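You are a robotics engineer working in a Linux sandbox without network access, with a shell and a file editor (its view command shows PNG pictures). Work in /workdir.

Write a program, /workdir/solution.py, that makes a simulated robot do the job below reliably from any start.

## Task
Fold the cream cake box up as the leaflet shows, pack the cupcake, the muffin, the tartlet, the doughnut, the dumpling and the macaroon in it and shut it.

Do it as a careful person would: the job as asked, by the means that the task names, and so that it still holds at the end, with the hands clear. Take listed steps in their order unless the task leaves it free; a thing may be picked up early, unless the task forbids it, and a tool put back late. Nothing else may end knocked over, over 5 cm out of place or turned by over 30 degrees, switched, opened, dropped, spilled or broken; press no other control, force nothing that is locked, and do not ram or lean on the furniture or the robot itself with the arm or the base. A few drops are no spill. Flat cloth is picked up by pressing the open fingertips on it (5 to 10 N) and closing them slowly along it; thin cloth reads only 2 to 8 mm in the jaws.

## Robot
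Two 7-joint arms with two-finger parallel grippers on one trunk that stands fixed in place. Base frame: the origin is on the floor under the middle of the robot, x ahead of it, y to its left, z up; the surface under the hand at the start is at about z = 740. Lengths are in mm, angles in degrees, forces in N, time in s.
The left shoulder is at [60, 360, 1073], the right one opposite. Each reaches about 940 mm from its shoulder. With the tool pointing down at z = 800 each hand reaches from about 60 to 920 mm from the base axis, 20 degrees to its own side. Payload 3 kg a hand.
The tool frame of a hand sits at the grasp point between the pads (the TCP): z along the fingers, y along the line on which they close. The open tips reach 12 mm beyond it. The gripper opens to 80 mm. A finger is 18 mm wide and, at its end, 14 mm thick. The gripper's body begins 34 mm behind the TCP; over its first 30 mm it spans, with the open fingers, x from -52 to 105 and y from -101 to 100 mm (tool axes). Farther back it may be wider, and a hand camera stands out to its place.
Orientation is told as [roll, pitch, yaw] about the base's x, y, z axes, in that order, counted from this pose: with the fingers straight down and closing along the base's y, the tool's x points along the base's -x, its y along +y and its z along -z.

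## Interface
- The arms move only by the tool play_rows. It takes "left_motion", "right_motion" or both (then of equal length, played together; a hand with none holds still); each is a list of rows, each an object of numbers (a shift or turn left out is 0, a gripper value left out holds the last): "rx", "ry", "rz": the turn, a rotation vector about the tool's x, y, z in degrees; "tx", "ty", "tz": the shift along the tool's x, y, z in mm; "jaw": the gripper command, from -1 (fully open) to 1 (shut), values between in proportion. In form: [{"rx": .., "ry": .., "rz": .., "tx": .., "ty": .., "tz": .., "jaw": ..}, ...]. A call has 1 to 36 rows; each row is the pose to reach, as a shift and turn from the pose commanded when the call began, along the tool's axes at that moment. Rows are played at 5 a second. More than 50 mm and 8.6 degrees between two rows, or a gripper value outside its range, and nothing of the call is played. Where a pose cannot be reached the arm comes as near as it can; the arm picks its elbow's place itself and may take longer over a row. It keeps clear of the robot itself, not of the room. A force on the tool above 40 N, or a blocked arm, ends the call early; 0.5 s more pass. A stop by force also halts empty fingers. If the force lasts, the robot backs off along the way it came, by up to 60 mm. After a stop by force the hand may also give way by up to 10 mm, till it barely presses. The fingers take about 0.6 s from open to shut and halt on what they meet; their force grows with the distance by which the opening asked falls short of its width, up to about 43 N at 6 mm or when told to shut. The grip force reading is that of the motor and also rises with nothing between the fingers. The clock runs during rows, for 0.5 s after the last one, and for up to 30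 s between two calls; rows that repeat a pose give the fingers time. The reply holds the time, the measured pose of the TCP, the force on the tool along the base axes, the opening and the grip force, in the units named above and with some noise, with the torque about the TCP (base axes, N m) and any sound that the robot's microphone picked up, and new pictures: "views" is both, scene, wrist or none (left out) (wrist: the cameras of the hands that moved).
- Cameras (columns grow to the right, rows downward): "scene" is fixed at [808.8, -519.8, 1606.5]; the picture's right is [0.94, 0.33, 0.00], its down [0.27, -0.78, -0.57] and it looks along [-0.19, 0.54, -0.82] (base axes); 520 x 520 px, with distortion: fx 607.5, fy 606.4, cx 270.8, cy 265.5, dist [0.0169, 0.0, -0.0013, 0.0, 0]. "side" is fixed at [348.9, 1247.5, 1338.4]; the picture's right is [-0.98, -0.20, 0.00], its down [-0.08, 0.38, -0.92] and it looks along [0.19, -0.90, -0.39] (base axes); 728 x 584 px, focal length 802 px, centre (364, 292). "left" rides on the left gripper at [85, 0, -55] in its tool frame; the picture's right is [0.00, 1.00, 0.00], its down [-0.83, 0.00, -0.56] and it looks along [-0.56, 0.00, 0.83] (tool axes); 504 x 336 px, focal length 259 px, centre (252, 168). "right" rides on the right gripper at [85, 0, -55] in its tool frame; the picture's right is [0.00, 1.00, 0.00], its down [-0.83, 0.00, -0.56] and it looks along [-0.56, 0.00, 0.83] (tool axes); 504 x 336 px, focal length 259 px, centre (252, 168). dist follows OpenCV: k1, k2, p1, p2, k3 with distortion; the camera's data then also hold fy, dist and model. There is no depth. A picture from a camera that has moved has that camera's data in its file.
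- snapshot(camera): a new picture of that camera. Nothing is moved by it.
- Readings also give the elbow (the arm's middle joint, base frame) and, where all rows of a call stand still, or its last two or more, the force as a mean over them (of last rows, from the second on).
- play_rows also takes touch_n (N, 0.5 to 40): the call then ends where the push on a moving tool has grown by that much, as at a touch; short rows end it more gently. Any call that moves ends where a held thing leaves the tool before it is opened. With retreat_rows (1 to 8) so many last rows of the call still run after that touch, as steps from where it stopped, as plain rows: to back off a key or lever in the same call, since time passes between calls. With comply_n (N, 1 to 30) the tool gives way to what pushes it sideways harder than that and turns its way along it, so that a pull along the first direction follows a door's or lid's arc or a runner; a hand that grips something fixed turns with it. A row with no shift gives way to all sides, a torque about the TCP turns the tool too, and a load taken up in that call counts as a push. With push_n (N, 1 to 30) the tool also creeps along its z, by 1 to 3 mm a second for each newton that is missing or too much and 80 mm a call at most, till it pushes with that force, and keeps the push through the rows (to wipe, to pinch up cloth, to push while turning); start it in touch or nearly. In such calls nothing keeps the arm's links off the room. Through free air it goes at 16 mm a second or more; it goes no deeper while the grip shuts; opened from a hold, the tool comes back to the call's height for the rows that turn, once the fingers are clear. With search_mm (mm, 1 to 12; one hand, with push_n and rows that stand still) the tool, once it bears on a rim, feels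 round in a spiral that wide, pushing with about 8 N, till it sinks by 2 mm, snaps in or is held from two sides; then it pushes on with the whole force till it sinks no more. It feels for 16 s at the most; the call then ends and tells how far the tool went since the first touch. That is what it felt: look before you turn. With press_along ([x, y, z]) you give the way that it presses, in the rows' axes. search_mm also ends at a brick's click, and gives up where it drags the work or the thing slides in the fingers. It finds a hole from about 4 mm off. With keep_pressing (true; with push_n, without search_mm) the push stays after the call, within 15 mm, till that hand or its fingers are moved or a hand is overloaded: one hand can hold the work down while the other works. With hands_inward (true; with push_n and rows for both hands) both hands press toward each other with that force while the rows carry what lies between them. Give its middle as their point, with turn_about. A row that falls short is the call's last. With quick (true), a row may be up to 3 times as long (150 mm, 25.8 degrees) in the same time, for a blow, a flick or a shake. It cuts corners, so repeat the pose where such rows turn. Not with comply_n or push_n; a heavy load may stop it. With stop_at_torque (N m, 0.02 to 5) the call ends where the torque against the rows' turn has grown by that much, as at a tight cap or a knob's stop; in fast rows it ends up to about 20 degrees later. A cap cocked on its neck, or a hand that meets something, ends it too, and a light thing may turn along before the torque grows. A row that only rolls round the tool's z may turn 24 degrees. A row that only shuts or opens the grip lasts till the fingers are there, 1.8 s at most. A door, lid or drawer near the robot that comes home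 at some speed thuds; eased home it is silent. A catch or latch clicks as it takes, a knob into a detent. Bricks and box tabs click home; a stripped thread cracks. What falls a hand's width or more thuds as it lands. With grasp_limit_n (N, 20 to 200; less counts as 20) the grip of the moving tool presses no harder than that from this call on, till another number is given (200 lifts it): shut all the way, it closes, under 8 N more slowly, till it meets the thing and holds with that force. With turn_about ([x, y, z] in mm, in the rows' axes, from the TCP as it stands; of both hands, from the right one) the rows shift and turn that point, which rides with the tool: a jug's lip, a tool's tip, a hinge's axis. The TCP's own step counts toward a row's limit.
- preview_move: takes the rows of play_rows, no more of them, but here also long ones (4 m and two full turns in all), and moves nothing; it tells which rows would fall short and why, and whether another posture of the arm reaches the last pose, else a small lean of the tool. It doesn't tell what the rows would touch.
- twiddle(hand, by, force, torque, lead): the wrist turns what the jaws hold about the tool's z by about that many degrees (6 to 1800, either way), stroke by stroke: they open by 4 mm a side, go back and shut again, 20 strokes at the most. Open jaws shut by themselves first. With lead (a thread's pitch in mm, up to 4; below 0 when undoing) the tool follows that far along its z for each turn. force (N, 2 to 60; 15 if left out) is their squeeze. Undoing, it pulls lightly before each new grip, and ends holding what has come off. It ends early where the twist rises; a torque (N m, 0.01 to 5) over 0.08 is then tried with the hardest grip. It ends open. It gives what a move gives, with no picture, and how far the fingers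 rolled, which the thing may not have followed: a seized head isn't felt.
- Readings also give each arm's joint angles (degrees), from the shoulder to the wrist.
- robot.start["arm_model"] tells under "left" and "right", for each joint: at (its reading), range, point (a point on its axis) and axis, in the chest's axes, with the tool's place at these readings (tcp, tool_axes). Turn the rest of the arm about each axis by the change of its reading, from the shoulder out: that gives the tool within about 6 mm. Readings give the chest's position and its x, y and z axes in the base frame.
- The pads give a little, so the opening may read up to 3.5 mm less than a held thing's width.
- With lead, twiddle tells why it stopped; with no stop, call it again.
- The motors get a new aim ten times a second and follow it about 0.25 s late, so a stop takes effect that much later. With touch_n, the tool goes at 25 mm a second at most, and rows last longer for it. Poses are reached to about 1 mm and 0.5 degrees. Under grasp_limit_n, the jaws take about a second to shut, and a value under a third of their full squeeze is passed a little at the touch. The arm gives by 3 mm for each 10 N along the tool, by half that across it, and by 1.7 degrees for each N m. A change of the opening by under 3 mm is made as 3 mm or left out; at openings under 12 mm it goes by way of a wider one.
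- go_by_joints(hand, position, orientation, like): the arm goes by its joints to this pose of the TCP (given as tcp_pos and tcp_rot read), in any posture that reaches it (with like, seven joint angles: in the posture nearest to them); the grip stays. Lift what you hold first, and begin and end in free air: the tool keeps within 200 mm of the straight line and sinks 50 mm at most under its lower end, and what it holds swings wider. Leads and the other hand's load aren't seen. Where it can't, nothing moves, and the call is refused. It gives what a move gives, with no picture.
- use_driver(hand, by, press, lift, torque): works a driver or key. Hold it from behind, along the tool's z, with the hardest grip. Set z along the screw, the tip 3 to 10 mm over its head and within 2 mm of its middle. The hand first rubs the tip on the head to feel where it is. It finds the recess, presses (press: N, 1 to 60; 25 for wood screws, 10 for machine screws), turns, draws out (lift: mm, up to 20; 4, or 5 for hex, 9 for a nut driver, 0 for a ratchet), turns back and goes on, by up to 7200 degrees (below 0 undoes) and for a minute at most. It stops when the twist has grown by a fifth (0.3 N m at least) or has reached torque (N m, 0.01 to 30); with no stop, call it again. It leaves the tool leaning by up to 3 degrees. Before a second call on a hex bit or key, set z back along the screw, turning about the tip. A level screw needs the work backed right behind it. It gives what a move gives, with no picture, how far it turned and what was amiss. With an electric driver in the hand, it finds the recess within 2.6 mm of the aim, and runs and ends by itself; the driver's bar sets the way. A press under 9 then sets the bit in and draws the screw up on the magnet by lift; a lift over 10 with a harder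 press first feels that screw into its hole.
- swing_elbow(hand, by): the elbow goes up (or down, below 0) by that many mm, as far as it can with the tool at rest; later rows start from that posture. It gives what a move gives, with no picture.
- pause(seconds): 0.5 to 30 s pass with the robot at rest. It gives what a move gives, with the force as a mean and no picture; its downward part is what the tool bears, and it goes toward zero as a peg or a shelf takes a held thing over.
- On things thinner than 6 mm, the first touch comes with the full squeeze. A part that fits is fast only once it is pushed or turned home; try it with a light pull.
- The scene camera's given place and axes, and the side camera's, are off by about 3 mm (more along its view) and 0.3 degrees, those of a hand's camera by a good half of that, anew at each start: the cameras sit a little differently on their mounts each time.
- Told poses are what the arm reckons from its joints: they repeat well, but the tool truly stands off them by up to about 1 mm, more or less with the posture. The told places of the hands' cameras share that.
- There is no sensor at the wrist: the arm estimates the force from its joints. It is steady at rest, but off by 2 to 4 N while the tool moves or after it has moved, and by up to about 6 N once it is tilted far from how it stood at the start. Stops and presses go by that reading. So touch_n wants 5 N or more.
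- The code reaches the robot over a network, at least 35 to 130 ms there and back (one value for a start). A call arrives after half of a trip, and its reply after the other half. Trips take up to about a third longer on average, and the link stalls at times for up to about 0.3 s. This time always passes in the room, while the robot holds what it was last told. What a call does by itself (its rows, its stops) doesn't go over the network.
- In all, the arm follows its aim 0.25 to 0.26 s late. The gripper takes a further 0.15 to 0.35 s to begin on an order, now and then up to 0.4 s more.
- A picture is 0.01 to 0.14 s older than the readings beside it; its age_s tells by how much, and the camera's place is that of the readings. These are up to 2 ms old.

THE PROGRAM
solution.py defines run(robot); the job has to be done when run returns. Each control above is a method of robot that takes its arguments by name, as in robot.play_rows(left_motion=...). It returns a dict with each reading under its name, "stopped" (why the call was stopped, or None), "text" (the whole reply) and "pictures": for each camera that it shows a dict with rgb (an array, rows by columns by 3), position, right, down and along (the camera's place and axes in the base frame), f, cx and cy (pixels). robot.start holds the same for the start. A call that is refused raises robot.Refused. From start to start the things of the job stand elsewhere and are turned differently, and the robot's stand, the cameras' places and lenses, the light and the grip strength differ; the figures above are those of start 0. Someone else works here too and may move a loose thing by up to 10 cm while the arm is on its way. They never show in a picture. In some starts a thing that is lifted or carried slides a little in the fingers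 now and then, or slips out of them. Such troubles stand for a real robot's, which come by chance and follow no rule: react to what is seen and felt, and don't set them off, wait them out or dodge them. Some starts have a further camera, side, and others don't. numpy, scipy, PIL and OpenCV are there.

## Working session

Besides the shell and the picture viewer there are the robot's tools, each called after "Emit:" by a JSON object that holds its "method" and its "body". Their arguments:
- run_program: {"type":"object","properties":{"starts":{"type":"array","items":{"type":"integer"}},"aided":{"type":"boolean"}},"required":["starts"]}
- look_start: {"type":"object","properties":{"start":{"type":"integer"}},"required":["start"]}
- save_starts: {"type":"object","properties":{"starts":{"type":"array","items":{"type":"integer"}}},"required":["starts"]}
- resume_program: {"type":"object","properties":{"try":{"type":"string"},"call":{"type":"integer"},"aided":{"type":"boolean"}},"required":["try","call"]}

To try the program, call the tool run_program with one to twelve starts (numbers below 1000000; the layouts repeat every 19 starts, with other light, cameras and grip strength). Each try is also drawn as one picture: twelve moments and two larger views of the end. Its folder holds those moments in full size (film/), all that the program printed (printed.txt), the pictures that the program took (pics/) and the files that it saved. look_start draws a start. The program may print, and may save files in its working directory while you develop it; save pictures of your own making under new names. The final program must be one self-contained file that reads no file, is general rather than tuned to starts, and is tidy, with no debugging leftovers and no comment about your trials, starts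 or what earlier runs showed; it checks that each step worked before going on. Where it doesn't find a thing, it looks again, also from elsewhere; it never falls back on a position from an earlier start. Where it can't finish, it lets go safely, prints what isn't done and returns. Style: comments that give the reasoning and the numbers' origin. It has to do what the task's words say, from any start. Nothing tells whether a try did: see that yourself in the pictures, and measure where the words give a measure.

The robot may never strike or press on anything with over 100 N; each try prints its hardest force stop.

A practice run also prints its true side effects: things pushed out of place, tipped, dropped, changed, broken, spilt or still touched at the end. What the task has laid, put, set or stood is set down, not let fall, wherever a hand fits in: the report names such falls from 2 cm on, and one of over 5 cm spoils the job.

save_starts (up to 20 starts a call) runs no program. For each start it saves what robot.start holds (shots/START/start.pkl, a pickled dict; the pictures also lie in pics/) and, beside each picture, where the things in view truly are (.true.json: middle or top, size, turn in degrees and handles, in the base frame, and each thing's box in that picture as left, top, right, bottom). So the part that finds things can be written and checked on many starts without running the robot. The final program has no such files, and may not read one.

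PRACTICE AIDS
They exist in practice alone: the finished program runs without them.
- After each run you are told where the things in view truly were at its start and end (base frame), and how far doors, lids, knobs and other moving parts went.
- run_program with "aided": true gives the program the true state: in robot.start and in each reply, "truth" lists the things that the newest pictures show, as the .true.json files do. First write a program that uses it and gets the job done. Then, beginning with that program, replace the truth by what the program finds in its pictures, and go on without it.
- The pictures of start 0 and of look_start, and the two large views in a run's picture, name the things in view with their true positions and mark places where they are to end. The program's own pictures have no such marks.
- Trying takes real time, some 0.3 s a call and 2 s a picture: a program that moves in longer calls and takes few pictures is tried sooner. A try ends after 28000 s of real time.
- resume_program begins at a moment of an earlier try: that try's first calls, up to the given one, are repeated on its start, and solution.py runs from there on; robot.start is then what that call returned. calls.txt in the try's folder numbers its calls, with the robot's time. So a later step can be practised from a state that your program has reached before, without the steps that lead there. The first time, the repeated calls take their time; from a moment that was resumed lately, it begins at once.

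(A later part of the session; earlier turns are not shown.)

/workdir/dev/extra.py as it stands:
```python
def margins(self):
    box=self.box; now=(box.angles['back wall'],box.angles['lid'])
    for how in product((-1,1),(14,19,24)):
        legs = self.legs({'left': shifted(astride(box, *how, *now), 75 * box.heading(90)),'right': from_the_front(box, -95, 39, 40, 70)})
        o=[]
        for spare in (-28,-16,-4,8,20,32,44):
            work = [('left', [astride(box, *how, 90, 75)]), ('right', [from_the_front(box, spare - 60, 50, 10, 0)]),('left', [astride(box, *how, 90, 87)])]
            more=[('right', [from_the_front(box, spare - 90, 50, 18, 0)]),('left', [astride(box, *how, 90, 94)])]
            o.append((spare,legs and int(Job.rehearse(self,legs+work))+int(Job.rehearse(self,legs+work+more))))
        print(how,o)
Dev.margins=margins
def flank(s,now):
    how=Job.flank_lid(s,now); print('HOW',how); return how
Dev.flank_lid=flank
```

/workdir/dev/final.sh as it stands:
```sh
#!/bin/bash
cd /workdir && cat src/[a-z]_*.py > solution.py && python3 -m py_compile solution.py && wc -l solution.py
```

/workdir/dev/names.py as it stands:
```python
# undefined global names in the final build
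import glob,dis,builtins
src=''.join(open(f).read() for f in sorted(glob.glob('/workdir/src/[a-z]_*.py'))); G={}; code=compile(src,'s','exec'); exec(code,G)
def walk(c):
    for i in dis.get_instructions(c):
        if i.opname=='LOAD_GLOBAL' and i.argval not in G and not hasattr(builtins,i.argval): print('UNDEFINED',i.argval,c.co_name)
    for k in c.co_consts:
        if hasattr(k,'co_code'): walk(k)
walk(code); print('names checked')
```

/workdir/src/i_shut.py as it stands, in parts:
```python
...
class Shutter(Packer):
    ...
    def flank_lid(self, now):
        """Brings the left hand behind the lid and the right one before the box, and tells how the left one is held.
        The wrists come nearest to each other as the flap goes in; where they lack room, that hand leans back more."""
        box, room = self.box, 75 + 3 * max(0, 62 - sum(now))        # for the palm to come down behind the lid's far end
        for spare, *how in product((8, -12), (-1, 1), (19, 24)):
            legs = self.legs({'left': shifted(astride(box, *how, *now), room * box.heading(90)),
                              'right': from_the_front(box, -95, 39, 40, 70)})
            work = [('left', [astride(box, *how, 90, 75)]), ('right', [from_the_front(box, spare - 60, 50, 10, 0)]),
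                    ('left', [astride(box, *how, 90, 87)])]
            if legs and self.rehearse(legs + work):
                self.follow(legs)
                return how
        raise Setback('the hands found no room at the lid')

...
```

Emit:
{"method": "resume_program", "body": {"try": "153_start5017", "call": 923, "aided": true}}

```text
start 5017: the program ran to its end; ended at 1533 s after 38 calls; force stops 0; side effects: none; picture: runs/156_start5017/film.png
truly, at the start (base frame, mm): cream cake box middle [552.0, 118.0, 741.0], turned -9.0 degrees; cupcake middle [383.0, -326.0, 754.0], turned -102.0 degrees; cream cake box inside top [552.0, 120.0, 743.0], turned -9.0 degrees; muffin middle [615.0, -231.0, 755.0], turned 42.0 degrees; tartlet middle [656.0, -146.0, 752.0], turned -150.0 degrees; doughnut middle [534.0, -325.0, 754.0], turned -160.0 degrees; dumpling middle [522.0, -151.0, 755.0], turned 54.0 degrees; macaroon middle [455.0, -370.0, 755.0], turned 89.0 degrees; cream cake box front wall middle [537.0, 21.0, 741.0], turned to -0.0 degrees (shut 90.0, open 0.0); cream cake box right front ear middle [655.0, 0.0, 741.0], turned to -0.0 degrees (shut 90.0, open 0.0); cream cake box wall top middle [533.0, -4.0, 741.0], turned to -0.0 degrees (shut 90.0, open 0.0); cream cake box inner wall middle [529.0, -28.0, 741.0], turned to 0.0 degrees (shut 90.0, open 0.0); cream cake box right side middle [671.0, 99.0, 741.0], turned to 0.0 degrees (shut 90.0, open 0.0); leaflet middle [844.0, -75.0, 873.0], turned -92.0 degrees; cream cake box left front ear middle [417.0, 38.0, 741.0], turned to -0.0 degrees (shut 90.0, open 0.0); cream cake box back wall middle [568.0, 215.0, 741.0], turned to -0.0 degrees (shut 90.0, open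 0.0)
truly, at the end (base frame, mm): cream cake box inside top [567.0, 131.0, 743.0], turned -6.0 degrees; muffin middle [517.0, 167.0, 758.0], turned 42.0 degrees; tartlet middle [623.0, 156.0, 755.0], turned -150.0 degrees; doughnut middle [564.0, 108.0, 757.0], turned -160.0 degrees; dumpling middle [571.0, 163.0, 758.0], turned 54.0 degrees; cream cake box back wall middle [575.0, 207.0, 763.0], turned to 87.3 degrees (shut 90.0, open 0.0); cream cake box left back ear middle [500.0, 210.0, 763.0], turned to 89.5 degrees (shut 90.0, open 0.0); cream cake box right back ear middle [649.0, 195.0, 763.0], turned to 89.5 degrees (shut 90.0, open 0.0); cream cake box lid middle [567.0, 137.0, 781.0], turned to 95.4 degrees (shut 90.0, open 0.0); cream cake box left lid wing middle [473.0, 144.0, 765.0], turned to 90.3 degrees (shut 90.0, open 0.0); cream cake box right lid wing middle [661.0, 125.0, 765.0], turned to 89.6 degrees (shut 90.0, open 0.0); cream cake box left side middle [468.0, 140.0, 763.0], turned to 89.6 degrees (shut 90.0, open 0.0); cream cake box right side middle [665.0, 119.0, 763.0], turned to 89.6 degrees (shut 90.0, open 0.0); cream cake box wall top middle [559.0, 56.0, 785.0], turned to 86.0 degrees (shut 90.0, open 0.0); cream cake box front wall middle [559.0, 53.0, 763.0], turned to 89.3 degrees (shut 90.0, open 0.0); cream cake box inner wall middle [560.0, 60.0, 764.0], turned to 93.0 degrees (shut 90.0, open 0.0)
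truly, parts that move: cream cake box front wall turns from 90 (shut) to 0 (open) degrees: -0 at the start, -0 to 89.7 on the way, 89.3 at the end; cream cake box right front ear turns from 90 (shut) to 0 (open) degrees: -0 at the start, -0 to -0 on the way, -0 at the end; cream cake box wall top turns from 90 (shut) to 0 (open) degrees: -0 at the start, -0 to 86.1 on the way, 86 at the end; cream cake box inner wall turns from 90 (shut) to 0 (open) degrees: 0 at the start, 0 to 93.1 on the way, 93 at the end; cream cake box right side turns from 90 (shut) to 0 (open) degrees: 0 at the start, 0 to 89.6 on the way, 89.6 at the end; cream cake box left front ear turns from 90 (shut) to 0 (open) degrees: -0 at the start, -0 to -0 on the way, -0 at the end; cream cake box back wall turns from 90 (shut) to 0 (open) degrees: -0 at the start, -0 to 90.6 on the way, 87.3 at the end; cream cake box lid flap turns from 90 (shut) to 0 (open) degrees: 48.4 at the start, 48.4 to 109.3 on the way, 84.2 at the end
```

```bash
cd /workdir; sed -i 's/(-1, 1), (19, 24))/(-1, 1), (24,))/' solution.py
```

```text
(no output)
```

Emit:
{"method": "resume_program", "body": {"try": "153_start5017", "call": 923, "aided": true}}

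```text
start 5017: the program ran to its end; ended at 1532 s after 38 calls; force stops 0; side effects: none; picture: runs/157_start5017/film.png
truly, at the start (base frame, mm): cream cake box middle [552.0, 118.0, 741.0], turned -9.0 degrees; cupcake middle [383.0, -326.0, 754.0], turned -102.0 degrees; cream cake box inside top [552.0, 120.0, 743.0], turned -9.0 degrees; muffin middle [615.0, -231.0, 755.0], turned 42.0 degrees; tartlet middle [656.0, -146.0, 752.0], turned -150.0 degrees; doughnut middle [534.0, -325.0, 754.0], turned -160.0 degrees; dumpling middle [522.0, -151.0, 755.0], turned 54.0 degrees; macaroon middle [455.0, -370.0, 755.0], turned 89.0 degrees; cream cake box front wall middle [537.0, 21.0, 741.0], turned to -0.0 degrees (shut 90.0, open 0.0); cream cake box right front ear middle [655.0, 0.0, 741.0], turned to -0.0 degrees (shut 90.0, open 0.0); cream cake box wall top middle [533.0, -4.0, 741.0], turned to -0.0 degrees (shut 90.0, open 0.0); cream cake box inner wall middle [529.0, -28.0, 741.0], turned to 0.0 degrees (shut 90.0, open 0.0); cream cake box right side middle [671.0, 99.0, 741.0], turned to 0.0 degrees (shut 90.0, open 0.0); leaflet middle [844.0, -75.0, 873.0], turned -92.0 degrees; cream cake box left front ear middle [417.0, 38.0, 741.0], turned to -0.0 degrees (shut 90.0, open 0.0); cream cake box back wall middle [568.0, 215.0, 741.0], turned to -0.0 degrees (shut 90.0, open 0.0)
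truly, at the end (base frame, mm): cream cake box middle [566.0, 129.0, 741.0], turned -6.0 degrees; cream cake box inside top [566.0, 130.0, 743.0], turned -6.0 degrees; muffin middle [516.0, 166.0, 758.0], turned 42.0 degrees; tartlet middle [622.0, 155.0, 755.0], turned -150.0 degrees; doughnut middle [564.0, 107.0, 757.0], turned -160.0 degrees; dumpling middle [570.0, 162.0, 758.0], turned 54.0 degrees; cream cake box back wall middle [574.0, 206.0, 763.0], turned to 87.8 degrees (shut 90.0, open 0.0); cream cake box left back ear middle [499.0, 209.0, 763.0], turned to 89.4 degrees (shut 90.0, open 0.0); cream cake box right back ear middle [648.0, 194.0, 763.0], turned to 89.4 degrees (shut 90.0, open 0.0); cream cake box lid middle [567.0, 135.0, 781.0], turned to 94.9 degrees (shut 90.0, open 0.0); cream cake box left lid wing middle [473.0, 143.0, 765.0], turned to 90.3 degrees (shut 90.0, open 0.0); cream cake box right lid wing middle [661.0, 123.0, 765.0], turned to 89.6 degrees (shut 90.0, open 0.0); cream cake box left side middle [467.0, 139.0, 763.0], turned to 89.6 degrees (shut 90.0, open 0.0); cream cake box right side middle [665.0, 118.0, 763.0], turned to 89.6 degrees (shut 90.0, open 0.0); cream cake box wall top middle [558.0, 55.0, 785.0], turned to 86.0 degrees (shut 90.0, open 0.0); cream cake box front wall middle [558.0, 52.0, 763.0], turned to 89.3 degrees (shut 90.0, open 0.0)
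truly, parts that move: cream cake box front wall turns from 90 (shut) to 0 (open) degrees: -0 at the start, -0 to 89.4 on the way, 89.3 at the end; cream cake box right front ear turns from 90 (shut) to 0 (open) degrees: -0 at the start, -0 to -0 on the way, -0 at the end; cream cake box wall top turns from 90 (shut) to 0 (open) degrees: -0 at the start, -0 to 86 on the way, 86 at the end; cream cake box inner wall turns from 90 (shut) to 0 (open) degrees: 0 at the start, 0 to 93.1 on the way, 93.1 at the end; cream cake box right side turns from 90 (shut) to 0 (open) degrees: 0 at the start, 0 to 89.6 on the way, 89.6 at the end; cream cake box left front ear turns from 90 (shut) to 0 (open) degrees: -0 at the start, -0 to -0 on the way, -0 at the end; cream cake box back wall turns from 90 (shut) to 0 (open) degrees: -0 at the start, -0 to 90.6 on the way, 87.8 at the end; cream cake box lid flap turns from 90 (shut) to 0 (open) degrees: 48.4 at the start, 48.4 to 109.9 on the way, 84.8 at the end
```

```bash
cd /workdir; cp dev/solution_153.py solution.py; cat runs/15[67]_start5017/log.txt | cut -c1-170 | head -50
```

```text
== 1 shut_lid 
  r 1486.4 [  -0.4 -109.8   42.8] e [-0.4 -0.3  0.2] F [-1.6 -0.3  1.2] w 69.4 0.0 | oF [ 1.1  1.  -0.8]
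! HOW [-1, 19]
 confirm v2 [0. 0.] 0.0  ANG ERR {'lid': (25, 21.0)}
  r 1487.8 [ -0.1 -93.7  42.6] e [-0.1 -0.3  0. ] F [-3.  -0.4  1. ] w 69.4 0.0 | oF [ 1.1  1.  -0.8]
  r 1493.0 [  -0.3 -133.8   42.6] e [-0.3 -0.4  0. ] F [-3.   1.4  2.8] w 69.4 0.0 | oF [-0.8  0.2  2.2]
  r 1499.3 [  0.1 -79.1  58.5] e [ 0.1 -2.4 -1.8] F [-0.2 -3.4 -3.7] w 0.0 15.5 | oF [-3.9  4.  10.6]
  r 1500.5 [ -0.1 -72.1  59. ] e [-0.1 -2.7 -1.3] F [-1.2 -5.3 -1.6] w 0.0 15.9 | oF [-3.7  3.5 12.2]
  l 1503.5 [ 1.2 61.5 53.9] e [1.2 4.2 6. ] F [-6.3  8.  16.4] w 64.0 0.0 | oF [-0.3 -4.5 -2. ]
  l 1506.1 [ 0.6 57.8 46.9] e [0.6 0.8 1.3] F [ 1.6 -0.7  4.5] w 64.5 0.9 | oF [-0.1  1.4  0.2]
1 shut_lid  t1533 v4: BW=88 lid=91 LF=85 food 0+6 ANG ERR {'LBE': (80, 89.5), 'RBE': (80, 89.5), 'lid': (91, 95.4)} real 77
== 1 shut_lid 
  r 1486.3 [  -0.5 -109.9   42.1] e [-0.5 -0.5 -0.5] F [-1.1 -0.1  1.6] w 69.4 0.0 | oF [1.  0.2 0.5]
! HOW [-1, 24]
 confirm v2 [0. 0.] 0.0  ANG ERR {'lid': (26, 21.0)}
  r 1487.8 [ -0.3 -93.8  42.4] e [-0.3 -0.3 -0.2] F [-2.   0.5  1.4] w 69.4 0.1 | oF [1.  0.2 0.5]
  r 1492.9 [  -1.  -133.6   42.8] e [-1.  -0.2  0.2] F [-3.   1.4  2.2] w 69.4 0.0 | oF [-0.4  2.6  2. ]
  r 1499.1 [  0.  -78.9  58.6] e [ 0.  -2.2 -1.7] F [ 1.3 -3.6 -2.8] w 0.0 15.8 | oF [-3.8  5.5 10.7]
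  r 1500.3 [  0.1 -71.3  59.2] e [ 0.1 -2.3 -1.1] F [ 2.2 -4.2 -2.6] w 0.0 16.2 | oF [-4.2  4.8 12.2]
  l 1502.6 [ 1.3 63.8 51.1] e [1.3 4.6 6.2] F [-5.6  8.7 14.6] w 64.0 0.0 | oF [ 1.8 -6.4 -3.2]
  l 1505.5 [ 0.7 60.3 44.5] e [0.7 1.  1.8] F [-0.2 -1.1  4.4] w 64.5 0.5 | oF [0.3 1.  0.3]
1 shut_lid  t1532 v4: BW=88 lid=92 LF=85 food 0+6 ANG ERR {'LBE': (80, 89.4), 'RBE': (80, 89.4)} real 82
```

```bash
cd /workdir; rm -f dev/extra.py; dev/final.sh; python3 dev/names.py; diff dev/solution_153.py solution.py | grep '^>' | cut -c1-140 | head -40
```

```text
1855 solution.py
names checked
>         self.move(hand, [shifted(pose, sink * PRESS / max(PRESS / 2, self.force(hand)[2]))], 2)
>         if self.force(hand)[2] < PRESS / 2:
> def astride(box, flip, lean, back, lid):
>     """One fingertip on the lid and the other 7 mm behind its crease, with the hand leaning back from square to the lid."""
>     roll, ahead = min(36, slope + lean), (64 + FINGER / 2) * cos_sin(lean)[0] - 7
>     spot = lid_at(box, back, lid).place('lid', [(0, 119.7 + ahead)], -FINGER / 2 * abs(cos_sin(slope - roll)[1]))[0]
>     def flank_lid(self, now):
>         """Brings the left hand behind the lid and the right one before the box, and tells how the left one is held.
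>         The wrists come nearest to each other as the flap goes in; where they lack room, that hand leans back more."""
>         box, room = self.box, 75 + 3 * max(0, 62 - sum(now))        # for the palm to come down behind the lid's far end
>         for spare, *how in product((8, -12), (-1, 1), (19, 24)):
>             legs = self.legs({'left': shifted(astride(box, *how, *now), room * box.heading(90)),
>                               'right': from_the_front(box, -95, 39, 40, 70)})
>             work = [('left', [astride(box, *how, 90, 75)]), ('right', [from_the_front(box, spare - 60, 50, 10, 0)]),
>                     ('left', [astride(box, *how, 90, 87)])]
>             if legs and self.rehearse(legs + work):
>                 self.follow(legs)
>                 return how
>         raise Setback('the hands found no room at the lid')
> 
>         how = self.flank_lid(now)
>             self.move('left', [shifted(astride(box, *how, *now), 45 * behind)]
>                       + [astride(box, *how, *np.maximum(at, now)) for at in ((65, 35), (80, 40), (90, 42), (90, 50), (90, 57))], 12)
>             self.move('left', [astride(box, *how, 90, lid) for lid in (66, 70, 75)], 6)
>             self.tuck_flap(box, *how)
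>     def tuck_flap(self, box, flip, lean):
>         self.move('left', [astride(box, flip, lean, 90, lid) for lid in (80, 84, 87)], 1)
>         self.move('left', [astride(box, flip, lean, 90, 94)], 1.2)
```

Emit:
{"method": "run_program", "body": {"starts": [5028,5029,5030,5031,5032,5033,5034,5035,5036,5037,5038,5039]}}

```text
start 5028: the program ran to its end; ended at 1561 s after 961 calls; force stops 1, the hardest at 40 N; side effects: none; picture: runs/158_start5028/film.png
truly, at the start (base frame, mm): cream cake box middle [446.0, 203.0, 741.0], turned 10.0 degrees; cupcake middle [546.0, -21.0, 754.0], turned -180.0 degrees; cream cake box inside top [446.0, 205.0, 743.0], turned 10.0 degrees; muffin middle [700.0, -76.0, 755.0], turned -105.0 degrees; tartlet middle [432.0, -41.0, 752.0], turned 107.0 degrees; doughnut middle [639.0, 24.0, 754.0], turned -96.0 degrees; dumpling middle [374.0, -175.0, 755.0], turned -96.0 degrees; macaroon middle [512.0, -107.0, 755.0], turned -8.0 degrees; cream cake box right side middle [565.0, 223.0, 741.0], turned to 0.0 degrees (shut 90.0, open 0.0); cream cake box front wall middle [463.0, 106.0, 741.0], turned to -0.0 degrees (shut 90.0, open 0.0); cream cake box back wall middle [430.0, 300.0, 741.0], turned to -0.0 degrees (shut 90.0, open 0.0); cream cake box right front ear middle [582.0, 124.0, 741.0], turned to -0.0 degrees (shut 90.0, open 0.0); cream cake box right back ear middle [549.0, 319.0, 741.0], turned to 0.0 degrees (shut 90.0, open 0.0); cream cake box wall top middle [467.0, 82.0, 741.0], turned to -0.0 degrees (shut 90.0, open 0.0); cream cake box inner wall middle [471.0, 58.0, 741.0], turned to 0.0 degrees (shut 90.0, open 0.0); leaflet middle [757.0, 306.0, 873.0], turned -88.0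 degrees
truly, at the end (base frame, mm): cream cake box middle [439.0, 289.0, 741.0], turned -3.0 degrees; cupcake middle [440.0, 321.0, 757.0], turned -179.0 degrees; cream cake box inside top [439.0, 290.0, 743.0], turned -3.0 degrees; muffin middle [490.0, 264.0, 758.0], turned -104.0 degrees; tartlet middle [491.0, 317.0, 755.0], turned 105.0 degrees; doughnut middle [386.0, 323.0, 757.0], turned -50.0 degrees; dumpling middle [389.0, 274.0, 758.0], turned -96.0 degrees; macaroon middle [435.0, 268.0, 758.0], turned -8.0 degrees; cream cake box back wall middle [444.0, 366.0, 763.0], turned to 87.3 degrees (shut 90.0, open 0.0); cream cake box left back ear middle [369.0, 366.0, 763.0], turned to 89.3 degrees (shut 90.0, open 0.0); cream cake box right back ear middle [518.0, 357.0, 763.0], turned to 89.3 degrees (shut 90.0, open 0.0); cream cake box wall top middle [435.0, 215.0, 785.0], turned to 85.1 degrees (shut 90.0, open 0.0); cream cake box lid middle [440.0, 296.0, 781.0], turned to 95.4 degrees (shut 90.0, open 0.0); cream cake box front wall middle [434.0, 212.0, 763.0], turned to 89.3 degrees (shut 90.0, open 0.0); cream cake box inner wall middle [435.0, 219.0, 764.0], turned to 93.9 degrees (shut 90.0, open 0.0); cream cake box right front ear middle [507.0, 211.0, 763.0], turned to 89.5 degrees (shut 90.0, open 0.0)
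truly, parts that move: cream cake box right side turns from 90 (shut) to 0 (open) degrees: 0 at the start, 0 to 154.7 on the way, 89.6 at the end; cream cake box front wall turns from 90 (shut) to 0 (open) degrees: -0 at the start, -0.1 to 91.4 on the way, 89.3 at the end; cream cake box back wall turns from 90 (shut) to 0 (open) degrees: -0 at the start, -0.4 to 90.6 on the way, 87.3 at the end; cream cake box right front ear turns from 90 (shut) to 0 (open) degrees: -0 at the start, -59 to 129.9 on the way, 89.5 at the end; cream cake box right back ear turns from 90 (shut) to 0 (open) degrees: 0 at the start, -59 to 140 on the way, 89.3 at the end; cream cake box wall top turns from 90 (shut) to 0 (open) degrees: -0 at the start, -0 to 98.3 on the way, 85.1 at the end; cream cake box inner wall turns from 90 (shut) to 0 (open) degrees: 0 at the start, -1.6 to 106.4 on the way, 93.9 at the end; cream cake box left back ear turns from 90 (shut) to 0 (open) degrees: 0 at the start, -47.8 to 140.4 on the way, 89.3 at the end
Setback: stopped in row 26 (left hand): the force on the tool passed its limit at 40 N (the readings are from after the stop); the commanded pose is now the measured one
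Setback: a pose was out of reach
Looking again: the arms were in a tangle
Setback: the hands found no room at the front wall
Setback: a pose was out of reach
Setback: a pose was out of reach
Setback: the pastry has been moved
The box is folded, packed and shut.

start 5029: the program ran to its end; ended at 2295 s after 1365 calls; force stops 1, the hardest at 40 N; side effects: none; picture: runs/158_start5029/film.png
truly, at the start (base frame, mm): cream cake box middle [542.0, 266.0, 741.0], turned 20.0 degrees; cupcake middle [765.0, 52.0, 754.0], turned -128.0 degrees; cream cake box inside top [541.0, 267.0, 743.0], turned 20.0 degrees; muffin middle [559.0, -162.0, 755.0], turned -108.0 degrees; tartlet middle [483.0, 46.0, 752.0], turned 27.0 degrees; doughnut middle [751.0, -133.0, 754.0], turned 15.0 degrees; dumpling middle [629.0, -8.0, 755.0], turned -81.0 degrees; macaroon middle [670.0, -116.0, 755.0], turned -106.0 degrees; cream cake box left side middle [428.0, 225.0, 741.0], turned to 0.0 degrees (shut 90.0, open 0.0); cream cake box back wall middle [509.0, 358.0, 741.0], turned to -0.0 degrees (shut 90.0, open 0.0); cream cake box left back ear middle [396.0, 317.0, 741.0], turned to 0.0 degrees (shut 90.0, open 0.0); cream cake box front wall middle [575.0, 173.0, 741.0], turned to -0.0 degrees (shut 90.0, open 0.0); cream cake box left front ear middle [462.0, 130.0, 741.0], turned to -0.0 degrees (shut 90.0, open 0.0); cream cake box wall top middle [584.0, 150.0, 741.0], turned to -0.0 degrees (shut 90.0, open 0.0); cream cake box inner wall middle [592.0, 127.0, 741.0], turned to 0.0 degrees (shut 90.0, open 0.0); cream cake box right side middle [656.0, 306.0, 741.0], turned to 0.0 degrees (shut 90.0, open 0.0)
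truly, at the end (base frame, mm): cream cake box middle [528.0, 209.0, 741.0], turned -3.0 degrees; cupcake middle [477.0, 242.0, 757.0], turned -129.0 degrees; cream cake box inside top [528.0, 211.0, 743.0], turned -3.0 degrees; muffin middle [579.0, 185.0, 758.0], turned -108.0 degrees; tartlet middle [531.0, 242.0, 755.0], turned 27.0 degrees; doughnut middle [476.0, 190.0, 757.0], turned 16.0 degrees; dumpling middle [586.0, 238.0, 758.0], turned -80.0 degrees; macaroon middle [528.0, 190.0, 758.0], turned -108.0 degrees; cream cake box back wall middle [532.0, 287.0, 763.0], turned to 87.2 degrees (shut 90.0, open 0.0); cream cake box right back ear middle [607.0, 279.0, 763.0], turned to 89.5 degrees (shut 90.0, open 0.0); cream cake box left back ear middle [457.0, 286.0, 763.0], turned to 89.5 degrees (shut 90.0, open 0.0); cream cake box wall top middle [524.0, 136.0, 785.0], turned to 84.9 degrees (shut 90.0, open 0.0); cream cake box lid middle [528.0, 216.0, 781.0], turned to 95.4 degrees (shut 90.0, open 0.0); cream cake box front wall middle [524.0, 132.0, 763.0], turned to 89.3 degrees (shut 90.0, open 0.0); cream cake box inner wall middle [524.0, 140.0, 764.0], turned to 94.1 degrees (shut 90.0, open 0.0); cream cake box lid flap middle [525.0, 144.0, 761.0], turned to 84.2 degrees (shut 90.0, open 0.0)
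truly, parts that move: cream cake box left side turns from 90 (shut) to 0 (open) degrees: 0 at the start, 0 to 149.4 on the way, 89.6 at the end; cream cake box back wall turns from 90 (shut) to 0 (open) degrees: -0 at the start, -0.2 to 90.6 on the way, 87.2 at the end; cream cake box left back ear turns from 90 (shut) to 0 (open) degrees: 0 at the start, -32.7 to 141.5 on the way, 89.5 at the end; cream cake box front wall turns from 90 (shut) to 0 (open) degrees: -0 at the start, -0 to 90.6 on the way, 89.3 at the end; cream cake box left front ear turns from 90 (shut) to 0 (open) degrees: -0 at the start, -32.1 to 127.1 on the way, 89.5 at the end; cream cake box wall top turns from 90 (shut) to 0 (open) degrees: -0 at the start, -0.7 to 98.6 on the way, 84.9 at the end; cream cake box inner wall turns from 90 (shut) to 0 (open) degrees: 0 at the start, -1.4 to 102.9 on the way, 94.1 at the end; cream cake box right side turns from 90 (shut) to 0 (open) degrees: 0 at the start, 0 to 152.9 on the way, 89.6 at the end
Setback: the box seems to have been moved
Setback: the box seems to have been moved
Setback: the box seems to have been moved
Setback: a pastry has been moved
Setback: stopped in row 16 (left hand): the force on the tool passed its limit at 40 N (the readings are from after the stop); the commanded pose is now the measured one
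Setback: the hands found no room at the right front ear
Setback: the box seems to have been moved
Setback: a pastry has been moved
Setback: the box seems to have been moved
Setback: a pastry has been moved
Setback: the box seems to have been moved
Setback: a pastry has been moved
Setback: the box seems to have been moved
Setback: the box seems to have been moved
Setback: the box seems to have been moved
Setback: the hands found no room at the front wall
Setback: the box seems to have been moved
Setback: a pastry has been moved
Setback: the box seems to have been moved
Setback: a pastry has been moved
Setback: the box seems to have been moved
The box is folded, packed and shut.

start 5030: the program ran to its end; ended at 1428 s after 891 calls; force stops 0; side effects: none; picture: runs/158_start5030/film.png
truly, at the start (base frame, mm): cream cake box middle [567.0, 172.0, 741.0], turned 3.0 degrees; cupcake middle [723.0, -107.0, 754.0], turned -77.0 degrees; cream cake box inside top [567.0, 174.0, 743.0], turned 3.0 degrees; muffin middle [495.0, -281.0, 755.0], turned 79.0 degrees; tartlet middle [444.0, -150.0, 752.0], turned -165.0 degrees; doughnut middle [585.0, -93.0, 754.0], turned 6.0 degrees; dumpling middle [447.0, -23.0, 755.0], turned 49.0 degrees; macaroon middle [602.0, -317.0, 755.0], turned -95.0 degrees; cream cake box front wall middle [573.0, 74.0, 741.0], turned to -0.0 degrees (shut 90.0, open 0.0); cream cake box wall top middle [574.0, 49.0, 741.0], turned to -0.0 degrees (shut 90.0, open 0.0); cream cake box inner wall middle [575.0, 25.0, 741.0], turned to 0.0 degrees (shut 90.0, open 0.0); cream cake box left front ear middle [452.0, 65.0, 741.0], turned to -0.0 degrees (shut 90.0, open 0.0); cream cake box left side middle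 [447.0, 166.0, 741.0], turned to 0.0 degrees (shut 90.0, open 0.0); cream cake box right front ear middle [693.0, 78.0, 741.0], turned to -0.0 degrees (shut 90.0, open 0.0); cream cake box back wall middle [562.0, 270.0, 741.0], turned to -0.0 degrees (shut 90.0, open 0.0); cream cake box right side middle [688.0, 178.0, 741.0], turned to 0.0 degrees (shut 90.0, open 0.0)
truly, at the end (base frame, mm): cream cake box middle [536.0, 200.0, 741.0], turned -6.0 degrees; cupcake middle [483.0, 239.0, 757.0], turned -78.0 degrees; cream cake box inside top [536.0, 202.0, 743.0], turned -6.0 degrees; muffin middle [585.0, 174.0, 758.0], turned 80.0 degrees; tartlet middle [533.0, 180.0, 755.0], turned -165.0 degrees; doughnut middle [594.0, 227.0, 757.0], turned 6.0 degrees; dumpling middle [539.0, 234.0, 758.0], turned 49.0 degrees; macaroon middle [478.0, 187.0, 758.0], turned -95.0 degrees; cream cake box back wall middle [544.0, 278.0, 763.0], turned to 87.3 degrees (shut 90.0, open 0.0); cream cake box left back ear middle [469.0, 281.0, 763.0], turned to 89.6 degrees (shut 90.0, open 0.0); cream cake box right back ear middle [618.0, 266.0, 763.0], turned to 89.5 degrees (shut 90.0, open 0.0); cream cake box wall top middle [528.0, 127.0, 785.0], turned to 82.1 degrees (shut 90.0, open 0.0); cream cake box lid middle [536.0, 208.0, 781.0], turned to 95.4 degrees (shut 90.0, open 0.0); cream cake box front wall middle [527.0, 124.0, 763.0], turned to 89.4 degrees (shut 90.0, open 0.0); cream cake box inner wall middle [528.0, 131.0, 764.0], turned to 96.9 degrees (shut 90.0, open 0.0); cream cake box right front ear middle [599.0, 120.0, 763.0], turned to 89.5 degrees (shut 90.0, open 0.0)
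truly, parts that move: cream cake box front wall turns from 90 (shut) to 0 (open) degrees: -0 at the start, -0.1 to 90.3 on the way, 89.4 at the end; cream cake box wall top turns from 90 (shut) to 0 (open) degrees: -0 at the start, -0 to 98.4 on the way, 82.1 at the end; cream cake box inner wall turns from 90 (shut) to 0 (open) degrees: 0 at the start, -1.6 to 107.7 on the way, 96.9 at the end; cream cake box left front ear turns from 90 (shut) to 0 (open) degrees: -0 at the start, -53.1 to 128.6 on the way, 89.5 at the end; cream cake box left side turns from 90 (shut) to 0 (open) degrees: 0 at the start, -0.1 to 152.8 on the way, 89.7 at the end; cream cake box right front ear turns from 90 (shut) to 0 (open) degrees: -0 at the start, -23 to 127.5 on the way, 89.5 at the end; cream cake box back wall turns from 90 (shut) to 0 (open) degrees: -0 at the start, -0.1 to 90.6 on the way, 87.3 at the end; cream cake box right side turns from 90 (shut) to 0 (open) degrees: 0 at the start, 0 to 144.3 on the way, 89.6 at the end
The box is folded, packed and shut.

start 5031: the program ran to its end; ended at 1444 s after 843 calls; force stops 0; side effects: none; picture: runs/158_start5031/film.png
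truly, at the start (base frame, mm): cream cake box middle [577.0, 132.0, 741.0], turned -4.0 degrees; cupcake middle [392.0, -119.0, 754.0], turned -174.0 degrees; cream cake box inside top [577.0, 134.0, 743.0], turned -4.0 degrees; muffin middle [470.0, -335.0, 755.0], turned 161.0 degrees; tartlet middle [564.0, -170.0, 752.0], turned 108.0 degrees; doughnut middle [685.0, -154.0, 754.0], turned 4.0 degrees; dumpling middle [441.0, -253.0, 755.0], turned -90.0 degrees; macaroon middle [471.0, -87.0, 755.0], turned -44.0 degrees; cream cake box front wall middle [570.0, 34.0, 741.0], turned to -0.0 degrees (shut 90.0, open 0.0); cream cake box wall top middle [568.0, 9.0, 741.0], turned to -0.0 degrees (shut 90.0, open 0.0); cream cake box left side middle [456.0, 140.0, 741.0], turned to 0.0 degrees (shut 90.0, open 0.0); cream cake box back wall middle [583.0, 230.0, 741.0], turned to -0.0 degrees (shut 90.0, open 0.0); cream cake box inner wall middle [567.0, -15.0, 741.0], turned to 0.0 degrees (shut 90.0, open 0.0); cream cake box right side middle [697.0, 124.0, 741.0], turned to 0.0 degrees (shut 90.0, open 0.0); cream cake box left front ear middle [450.0, 40.0, 741.0], turned to -0.0 degrees (shut 90.0, open 0.0); cream cake box left back ear middle [463.0, 237.0, 741.0], turned to 0.0 degrees (shut 90.0, open 0.0)
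truly, at the end (base frame, mm): cream cake box middle [541.0, 157.0, 741.0], turned -8.0 degrees; cupcake middle [601.0, 180.0, 757.0], turned -173.0 degrees; cream cake box inside top [542.0, 159.0, 743.0], turned -8.0 degrees; muffin middle [483.0, 143.0, 758.0], turned 162.0 degrees; tartlet middle [490.0, 195.0, 755.0], turned 108.0 degrees; doughnut middle [538.0, 134.0, 757.0], turned 5.0 degrees; dumpling middle [588.0, 130.0, 758.0], turned -90.0 degrees; macaroon middle [545.0, 191.0, 758.0], turned -44.0 degrees; cream cake box back wall middle [552.0, 234.0, 763.0], turned to 87.5 degrees (shut 90.0, open 0.0); cream cake box right back ear middle [625.0, 220.0, 763.0], turned to 89.3 degrees (shut 90.0, open 0.0); cream cake box left back ear middle [477.0, 240.0, 763.0], turned to 89.3 degrees (shut 90.0, open 0.0); cream cake box wall top middle [532.0, 84.0, 785.0], turned to 86.2 degrees (shut 90.0, open 0.0); cream cake box lid middle [542.0, 164.0, 784.0], turned to 93.0 degrees (shut 90.0, open 0.0); cream cake box front wall middle [531.0, 81.0, 763.0], turned to 89.3 degrees (shut 90.0, open 0.0); cream cake box inner wall middle [532.0, 88.0, 764.0], turned to 92.8 degrees (shut 90.0, open 0.0); cream cake box lid flap middle [533.0, 92.0, 766.0], turned to 86.5 degrees (shut 90.0, open 0.0)
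truly, parts that move: cream cake box front wall turns from 90 (shut) to 0 (open) degrees: -0 at the start, -0.1 to 90.6 on the way, 89.3 at the end; cream cake box wall top turns from 90 (shut) to 0 (open) degrees: -0 at the start, -0 to 98.2 on the way, 86.2 at the end; cream cake box left side turns from 90 (shut) to 0 (open) degrees: 0 at the start, -0.1 to 153.2 on the way, 89.1 at the end; cream cake box back wall turns from 90 (shut) to 0 (open) degrees: -0 at the start, -0.1 to 90.6 on the way, 87.5 at the end; cream cake box inner wall turns from 90 (shut) to 0 (open) degrees: 0 at the start, -1.4 to 107.7 on the way, 92.8 at the end; cream cake box right side turns from 90 (shut) to 0 (open) degrees: 0 at the start, 0 to 151.5 on the way, 89.1 at the end; cream cake box left front ear turns from 90 (shut) to 0 (open) degrees: -0 at the start, -54.4 to 129.2 on the way, 89.5 at the end; cream cake box left back ear turns from 90 (shut) to 0 (open) degrees: 0 at the start, -54.3 to 141.6 on the way, 89.3 at the end
Setback: a pose was out of reach
The box is folded, packed and shut.

start 5032: the program ran to its end; ended at 1271 s after 757 calls; force stops 0; side effects: none; picture: runs/158_start5032/film.png
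truly, at the start (base frame, mm): cream cake box middle [598.0, 219.0, 741.0], turned -15.0 degrees; cupcake middle [643.0, -127.0, 754.0], turned -86.0 degrees; cream cake box inside top [599.0, 221.0, 743.0], turned -15.0 degrees; muffin middle [464.0, -98.0, 755.0], turned 34.0 degrees; tartlet middle [564.0, -64.0, 752.0], turned 127.0 degrees; doughnut middle [585.0, -289.0, 754.0], turned -158.0 degrees; dumpling middle [439.0, -2.0, 755.0], turned -129.0 degrees; macaroon middle [531.0, -195.0, 755.0], turned 70.0 degrees; cream cake box left side middle [482.0, 251.0, 741.0], turned to 0.0 degrees (shut 90.0, open 0.0); cream cake box left front ear middle [455.0, 154.0, 741.0], turned to -0.0 degrees (shut 90.0, open 0.0); cream cake box front wall middle [572.0, 124.0, 741.0], turned to -0.0 degrees (shut 90.0, open 0.0); cream cake box wall top middle [565.0, 100.0, 741.0], turned to -0.0 degrees (shut 90.0, open 0.0); cream cake box left back ear middle [508.0, 345.0, 741.0], turned to 0.0 degrees (shut 90.0, open 0.0); cream cake box inner wall middle [559.0, 77.0, 741.0], turned to 0.0 degrees (shut 90.0, open 0.0); cream cake box back wall middle [624.0, 314.0, 741.0], turned to -0.0 degrees (shut 90.0, open 0.0); cream cake box right side middle [714.0, 187.0, 741.0], turned to 0.0 degrees (shut 90.0, open 0.0)
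truly, at the end (base frame, mm): cream cake box middle [565.0, 152.0, 741.0], turned -11.0 degrees; cupcake middle [563.0, 134.0, 757.0], turned -86.0 degrees; cream cake box inside top [565.0, 154.0, 743.0], turned -11.0 degrees; muffin middle [517.0, 195.0, 758.0], turned 34.0 degrees; tartlet middle [625.0, 173.0, 755.0], turned 127.0 degrees; doughnut middle [511.0, 140.0, 757.0], turned -158.0 degrees; dumpling middle [571.0, 187.0, 758.0], turned -129.0 degrees; macaroon middle [611.0, 124.0, 758.0], turned 70.0 degrees; cream cake box back wall middle [579.0, 229.0, 763.0], turned to 87.2 degrees (shut 90.0, open 0.0); cream cake box left back ear middle [505.0, 238.0, 763.0], turned to 89.3 degrees (shut 90.0, open 0.0); cream cake box right back ear middle [652.0, 211.0, 763.0], turned to 89.3 degrees (shut 90.0, open 0.0); cream cake box wall top middle [552.0, 80.0, 785.0], turned to 84.0 degrees (shut 90.0, open 0.0); cream cake box lid middle [566.0, 159.0, 782.0], turned to 94.9 degrees (shut 90.0, open 0.0); cream cake box front wall middle [551.0, 77.0, 763.0], turned to 89.3 degrees (shut 90.0, open 0.0); cream cake box right front ear middle [622.0, 67.0, 763.0], turned to 89.5 degrees (shut 90.0, open 0.0); cream cake box inner wall middle [552.0, 84.0, 764.0], turned to 95.0 degrees (shut 90.0, open 0.0)
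truly, parts that move: cream cake box left side turns from 90 (shut) to 0 (open) degrees: 0 at the start, 0 to 153.6 on the way, 89.5 at the end; cream cake box left front ear turns from 90 (shut) to 0 (open) degrees: -0 at the start, -48 to 128.5 on the way, 89.5 at the end; cream cake box front wall turns from 90 (shut) to 0 (open) degrees: -0 at the start, -0.1 to 90.2 on the way, 89.3 at the end; cream cake box wall top turns from 90 (shut) to 0 (open) degrees: -0 at the start, -0 to 98.5 on the way, 84 at the end; cream cake box left back ear turns from 90 (shut) to 0 (open) degrees: 0 at the start, -48.5 to 141.7 on the way, 89.3 at the end; cream cake box inner wall turns from 90 (shut) to 0 (open) degrees: 0 at the start, -1.4 to 103 on the way, 95 at the end; cream cake box back wall turns from 90 (shut) to 0 (open) degrees: -0 at the start, -0.1 to 90.6 on the way, 87.2 at the end; cream cake box right side turns from 90 (shut) to 0 (open) degrees: 0 at the start, 0 to 148.3 on the way, 89.5 at the end
The box is folded, packed and shut.

start 5033: the program ran to its end; ended at 1408 s after 1047 calls; force stops 0; side effects: none; picture: runs/158_start5033/film.png
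truly, at the start (base frame, mm): cream cake box middle [511.0, 198.0, 741.0], turned -24.0 degrees; cupcake middle [442.0, -12.0, 754.0], turned 152.0 degrees; cream cake box inside top [511.0, 200.0, 743.0], turned -24.0 degrees; muffin middle [583.0, -163.0, 755.0], turned 16.0 degrees; tartlet middle [620.0, -23.0, 752.0], turned -40.0 degrees; doughnut middle [417.0, -118.0, 754.0], turned -134.0 degrees; dumpling middle [597.0, -240.0, 755.0], turned 65.0 degrees; macaroon middle [729.0, -96.0, 755.0], turned 49.0 degrees; cream cake box right back ear middle [660.0, 239.0, 741.0], turned to 0.0 degrees (shut 90.0, open 0.0); cream cake box back wall middle [550.0, 288.0, 741.0], turned to -0.0 degrees (shut 90.0, open 0.0); cream cake box right side middle [621.0, 150.0, 741.0], turned to 0.0 degrees (shut 90.0, open 0.0); cream cake box right lid wing middle [690.0, 331.0, 741.0], turned to 0.0 degrees (shut 90.0, open 0.0); cream cake box lid middle [587.0, 373.0, 741.0], turned to 0.0 degrees (shut 90.0, open 0.0); cream cake box right front ear middle [581.0, 58.0, 741.0], turned to -0.0 degrees (shut 90.0, open 0.0); cream cake box front wall middle [471.0, 108.0, 741.0], turned to -0.0 degrees (shut 90.0, open 0.0); cream cake box left back ear middle [440.0, 336.0, 741.0], turned to 0.0 degrees (shut 90.0, open 0.0)
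truly, at the end (base frame, mm): cream cake box middle [536.0, 209.0, 741.0], turned -8.0 degrees; cupcake middle [539.0, 243.0, 757.0], turned 151.0 degrees; cream cake box inside top [536.0, 211.0, 743.0], turned -8.0 degrees; muffin middle [585.0, 177.0, 758.0], turned 19.0 degrees; tartlet middle [590.0, 230.0, 755.0], turned -40.0 degrees; doughnut middle [486.0, 247.0, 757.0], turned -135.0 degrees; dumpling middle [476.0, 197.0, 758.0], turned 65.0 degrees; macaroon middle [535.0, 191.0, 758.0], turned 49.0 degrees; cream cake box back wall middle [546.0, 286.0, 763.0], turned to 87.4 degrees (shut 90.0, open 0.0); cream cake box left back ear middle [472.0, 292.0, 763.0], turned to 89.3 degrees (shut 90.0, open 0.0); cream cake box right back ear middle [620.0, 272.0, 763.0], turned to 89.5 degrees (shut 90.0, open 0.0); cream cake box wall top middle [526.0, 136.0, 785.0], turned to 81.1 degrees (shut 90.0, open 0.0); cream cake box lid middle [537.0, 216.0, 781.0], turned to 95.2 degrees (shut 90.0, open 0.0); cream cake box front wall middle [525.0, 133.0, 763.0], turned to 89.4 degrees (shut 90.0, open 0.0); cream cake box inner wall middle [526.0, 140.0, 764.0], turned to 97.9 degrees (shut 90.0, open 0.0); cream cake box right front ear middle [597.0, 126.0, 763.0], turned to 89.5 degrees (shut 90.0, open 0.0)
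truly, parts that move: cream cake box right back ear turns from 90 (shut) to 0 (open) degrees: 0 at the start, -27.9 to 140.8 on the way, 89.5 at the end; cream cake box back wall turns from 90 (shut) to 0 (open) degrees: -0 at the start, -0.1 to 90.6 on the way, 87.4 at the end; cream cake box right side turns from 90 (shut) to 0 (open) degrees: 0 at the start, 0 to 146.4 on the way, 89.6 at the end; cream cake box right lid wing turns from 90 (shut) to 0 (open) degrees: 0 at the start, 0 to 158 on the way, 89.5 at the end; cream cake box lid turns from 90 (shut) to 0 (open) degrees: 0 at the start, -2.3 to 95.2 on the way, 95.2 at the end; cream cake box right front ear turns from 90 (shut) to 0 (open) degrees: -0 at the start, -27.9 to 126.6 on the way, 89.5 at the end; cream cake box front wall turns from 90 (shut) to 0 (open) degrees: -0 at the start, -0.1 to 90.5 on the way, 89.4 at the end; cream cake box left back ear turns from 90 (shut) to 0 (open) degrees: 0 at the start, -48.1 to 141.9 on the way, 89.3 at the end
Setback: the hands found no room at the left back ear
Setback: the pastry has been moved
The box is folded, packed and shut.

start 5034: the program ran to its end; ended at 1359 s after 787 calls; force stops 1, the hardest at 46 N; side effects: none; picture: runs/158_start5034/film.png
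truly, at the start (base frame, mm): cream cake box middle [466.0, 209.0, 741.0], turned -11.0 degrees; cupcake middle [643.0, 1.0, 754.0], turned 47.0 degrees; cream cake box inside top [466.0, 210.0, 743.0], turned -11.0 degrees; muffin middle [426.0, -54.0, 755.0], turned 103.0 degrees; tartlet middle [548.0, -19.0, 752.0], turned 108.0 degrees; doughnut middle [443.0, -215.0, 754.0], turned -63.0 degrees; dumpling middle [632.0, -198.0, 755.0], turned 158.0 degrees; macaroon middle [546.0, -210.0, 755.0], turned -178.0 degrees; cream cake box right side middle [584.0, 186.0, 741.0], turned to 0.0 degrees (shut 90.0, open 0.0); cream cake box right back ear middle [602.0, 282.0, 741.0], turned to 0.0 degrees (shut 90.0, open 0.0); leaflet middle [851.0, 203.0, 873.0], turned -107.0 degrees; cream cake box right front ear middle [565.0, 87.0, 741.0], turned to -0.0 degrees (shut 90.0, open 0.0); cream cake box back wall middle [484.0, 305.0, 741.0], turned to -0.0 degrees (shut 90.0, open 0.0); cream cake box right lid wing middle [611.0, 378.0, 741.0], turned to 0.0 degrees (shut 90.0, open 0.0); cream cake box front wall middle [447.0, 112.0, 741.0], turned to -0.0 degrees (shut 90.0, open 0.0); cream cake box wall top middle [442.0, 88.0, 741.0], turned to -0.0 degrees (shut 90.0, open 0.0)
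truly, at the end (base frame, mm): cream cake box middle [485.0, 182.0, 741.0], turned -2.0 degrees; cupcake middle [541.0, 212.0, 757.0], turned 46.0 degrees; cream cake box inside top [485.0, 184.0, 743.0], turned -2.0 degrees; muffin middle [432.0, 215.0, 758.0], turned 104.0 degrees; tartlet middle [486.0, 214.0, 755.0], turned 108.0 degrees; doughnut middle [537.0, 160.0, 757.0], turned -62.0 degrees; dumpling middle [430.0, 163.0, 758.0], turned 158.0 degrees; macaroon middle [486.0, 163.0, 758.0], turned -177.0 degrees; cream cake box back wall middle [487.0, 259.0, 763.0], turned to 88.0 degrees (shut 90.0, open 0.0); cream cake box right back ear middle [562.0, 253.0, 763.0], turned to 89.4 degrees (shut 90.0, open 0.0); cream cake box left back ear middle [412.0, 257.0, 763.0], turned to 89.4 degrees (shut 90.0, open 0.0); cream cake box wall top middle [483.0, 108.0, 785.0], turned to 86.7 degrees (shut 90.0, open 0.0); cream cake box lid middle [485.0, 188.0, 782.0], turned to 94.2 degrees (shut 90.0, open 0.0); cream cake box front wall middle [483.0, 105.0, 763.0], turned to 89.3 degrees (shut 90.0, open 0.0); cream cake box inner wall middle [483.0, 112.0, 764.0], turned to 92.3 degrees (shut 90.0, open 0.0); cream cake box lid flap middle [484.0, 116.0, 762.0], turned to 85.5 degrees (shut 90.0, open 0.0)
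truly, parts that move: cream cake box right side turns from 90 (shut) to 0 (open) degrees: 0 at the start, 0 to 147.2 on the way, 89.5 at the end; cream cake box right back ear turns from 90 (shut) to 0 (open) degrees: 0 at the start, -30.5 to 138.1 on the way, 89.4 at the end; cream cake box right front ear turns from 90 (shut) to 0 (open) degrees: -0 at the start, -30.6 to 128.2 on the way, 89.5 at the end; cream cake box back wall turns from 90 (shut) to 0 (open) degrees: -0 at the start, -0.1 to 90.6 on the way, 88 at the end; cream cake box right lid wing turns from 90 (shut) to 0 (open) degrees: 0 at the start, 0 to 156.7 on the way, 89.7 at the end; cream cake box front wall turns from 90 (shut) to 0 (open) degrees: -0 at the start, -0.1 to 90.7 on the way, 89.3 at the end; cream cake box wall top turns from 90 (shut) to 0 (open) degrees: -0 at the start, -0 to 98.2 on the way, 86.7 at the end; cream cake box left back ear turns from 90 (shut) to 0 (open) degrees: 0 at the start, -61.6 to 141.2 on the way, 89.4 at the end
Setback: stopped in row 13 (left hand): the force on the tool passed its limit at 46 N (the readings are from after the stop); the commanded pose is now the measured one
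Setback: the hands found no room at the right lid wing
The box is folded, packed and shut.

start 5035: the program ran to its end; ended at 1455 s after 878 calls; force stops 0; side effects: none; picture: runs/158_start5035/film.png
truly, at the start (base frame, mm): cream cake box middle [572.0, 117.0, 741.0], turned 1.0 degrees; cupcake middle [590.0, -228.0, 754.0], turned -3.0 degrees; cream cake box inside top [572.0, 119.0, 743.0], turned 1.0 degrees; muffin middle [720.0, -254.0, 755.0], turned -153.0 degrees; tartlet middle [611.0, -96.0, 752.0], turned 5.0 degrees; doughnut middle [448.0, -168.0, 754.0], turned 89.0 degrees; dumpling middle [528.0, -154.0, 755.0], turned -11.0 degrees; macaroon middle [733.0, -76.0, 755.0], turned 81.0 degrees; cream cake box back wall middle [570.0, 215.0, 741.0], turned to -0.0 degrees (shut 90.0, open 0.0); cream cake box lid middle [569.0, 308.0, 741.0], turned to 0.0 degrees (shut 90.0, open 0.0); cream cake box right back ear middle [691.0, 217.0, 741.0], turned to 0.0 degrees (shut 90.0, open 0.0); cream cake box right lid wing middle [679.0, 313.0, 741.0], turned to 0.0 degrees (shut 90.0, open 0.0); cream cake box right side middle [693.0, 119.0, 741.0], turned to 0.0 degrees (shut 90.0, open 0.0); cream cake box left back ear middle [450.0, 212.0, 741.0], turned to 0.0 degrees (shut 90.0, open 0.0); cream cake box left lid wing middle [458.0, 309.0, 741.0], turned to 0.0 degrees (shut 90.0, open 0.0); cream cake box lid flap middle [567.0, 397.0, 741.0], turned to 0.0 degrees (shut 90.0, open 0.0)
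truly, at the end (base frame, mm): cream cake box middle [559.0, 193.0, 741.0], turned -14.0 degrees; cupcake middle [601.0, 160.0, 757.0], turned -4.0 degrees; cream cake box inside top [560.0, 195.0, 743.0], turned -14.0 degrees; muffin middle [501.0, 184.0, 758.0], turned -155.0 degrees; tartlet middle [566.0, 224.0, 755.0], turned 5.0 degrees; doughnut middle [554.0, 172.0, 757.0], turned 89.0 degrees; dumpling middle [513.0, 237.0, 758.0], turned -12.0 degrees; macaroon middle [615.0, 210.0, 758.0], turned 80.0 degrees; cream cake box back wall middle [578.0, 268.0, 763.0], turned to 88.2 degrees (shut 90.0, open 0.0); cream cake box left back ear middle [504.0, 282.0, 763.0], turned to 89.4 degrees (shut 90.0, open 0.0); cream cake box right back ear middle [649.0, 247.0, 763.0], turned to 89.4 degrees (shut 90.0, open 0.0); cream cake box wall top middle [542.0, 122.0, 785.0], turned to 84.2 degrees (shut 90.0, open 0.0); cream cake box lid middle [561.0, 199.0, 782.0], turned to 93.9 degrees (shut 90.0, open 0.0); cream cake box right front ear middle [612.0, 105.0, 763.0], turned to 89.5 degrees (shut 90.0, open 0.0); cream cake box front wall middle [541.0, 119.0, 763.0], turned to 89.3 degrees (shut 90.0, open 0.0); cream cake box inner wall middle [542.0, 125.0, 764.0], turned to 94.8 degrees (shut 90.0, open 0.0)
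truly, parts that move: cream cake box back wall turns from 90 (shut) to 0 (open) degrees: -0 at the start, -0.2 to 90.6 on the way, 88.2 at the end; cream cake box lid turns from 90 (shut) to 0 (open) degrees: 0 at the start, -3.2 to 93.9 on the way, 93.9 at the end; cream cake box right back ear turns from 90 (shut) to 0 (open) degrees: 0 at the start, -68.1 to 141.1 on the way, 89.4 at the end; cream cake box right lid wing turns from 90 (shut) to 0 (open) degrees: 0 at the start, 0 to 161.3 on the way, 94.1 at the end; cream cake box right side turns from 90 (shut) to 0 (open) degrees: 0 at the start, 0 to 157.5 on the way, 89.4 at the end; cream cake box left back ear turns from 90 (shut) to 0 (open) degrees: 0 at the start, -47.6 to 141.6 on the way, 89.4 at the end; cream cake box left lid wing turns from 90 (shut) to 0 (open) degrees: 0 at the start, 0 to 161.6 on the way, 89.8 at the end; cream cake box lid flap turns from 90 (shut) to 0 (open) degrees: 0 at the start, 0 to 108.9 on the way, 85.9 at the end
Setback: the hands found no room at the left side
Setback: the box seems to have been moved
The box is folded, packed and shut.

start 5036: the program ran to its end; ended at 1502 s after 941 calls; force stops 1, the hardest at 40 N; side effects: none; picture: runs/158_start5036/film.png
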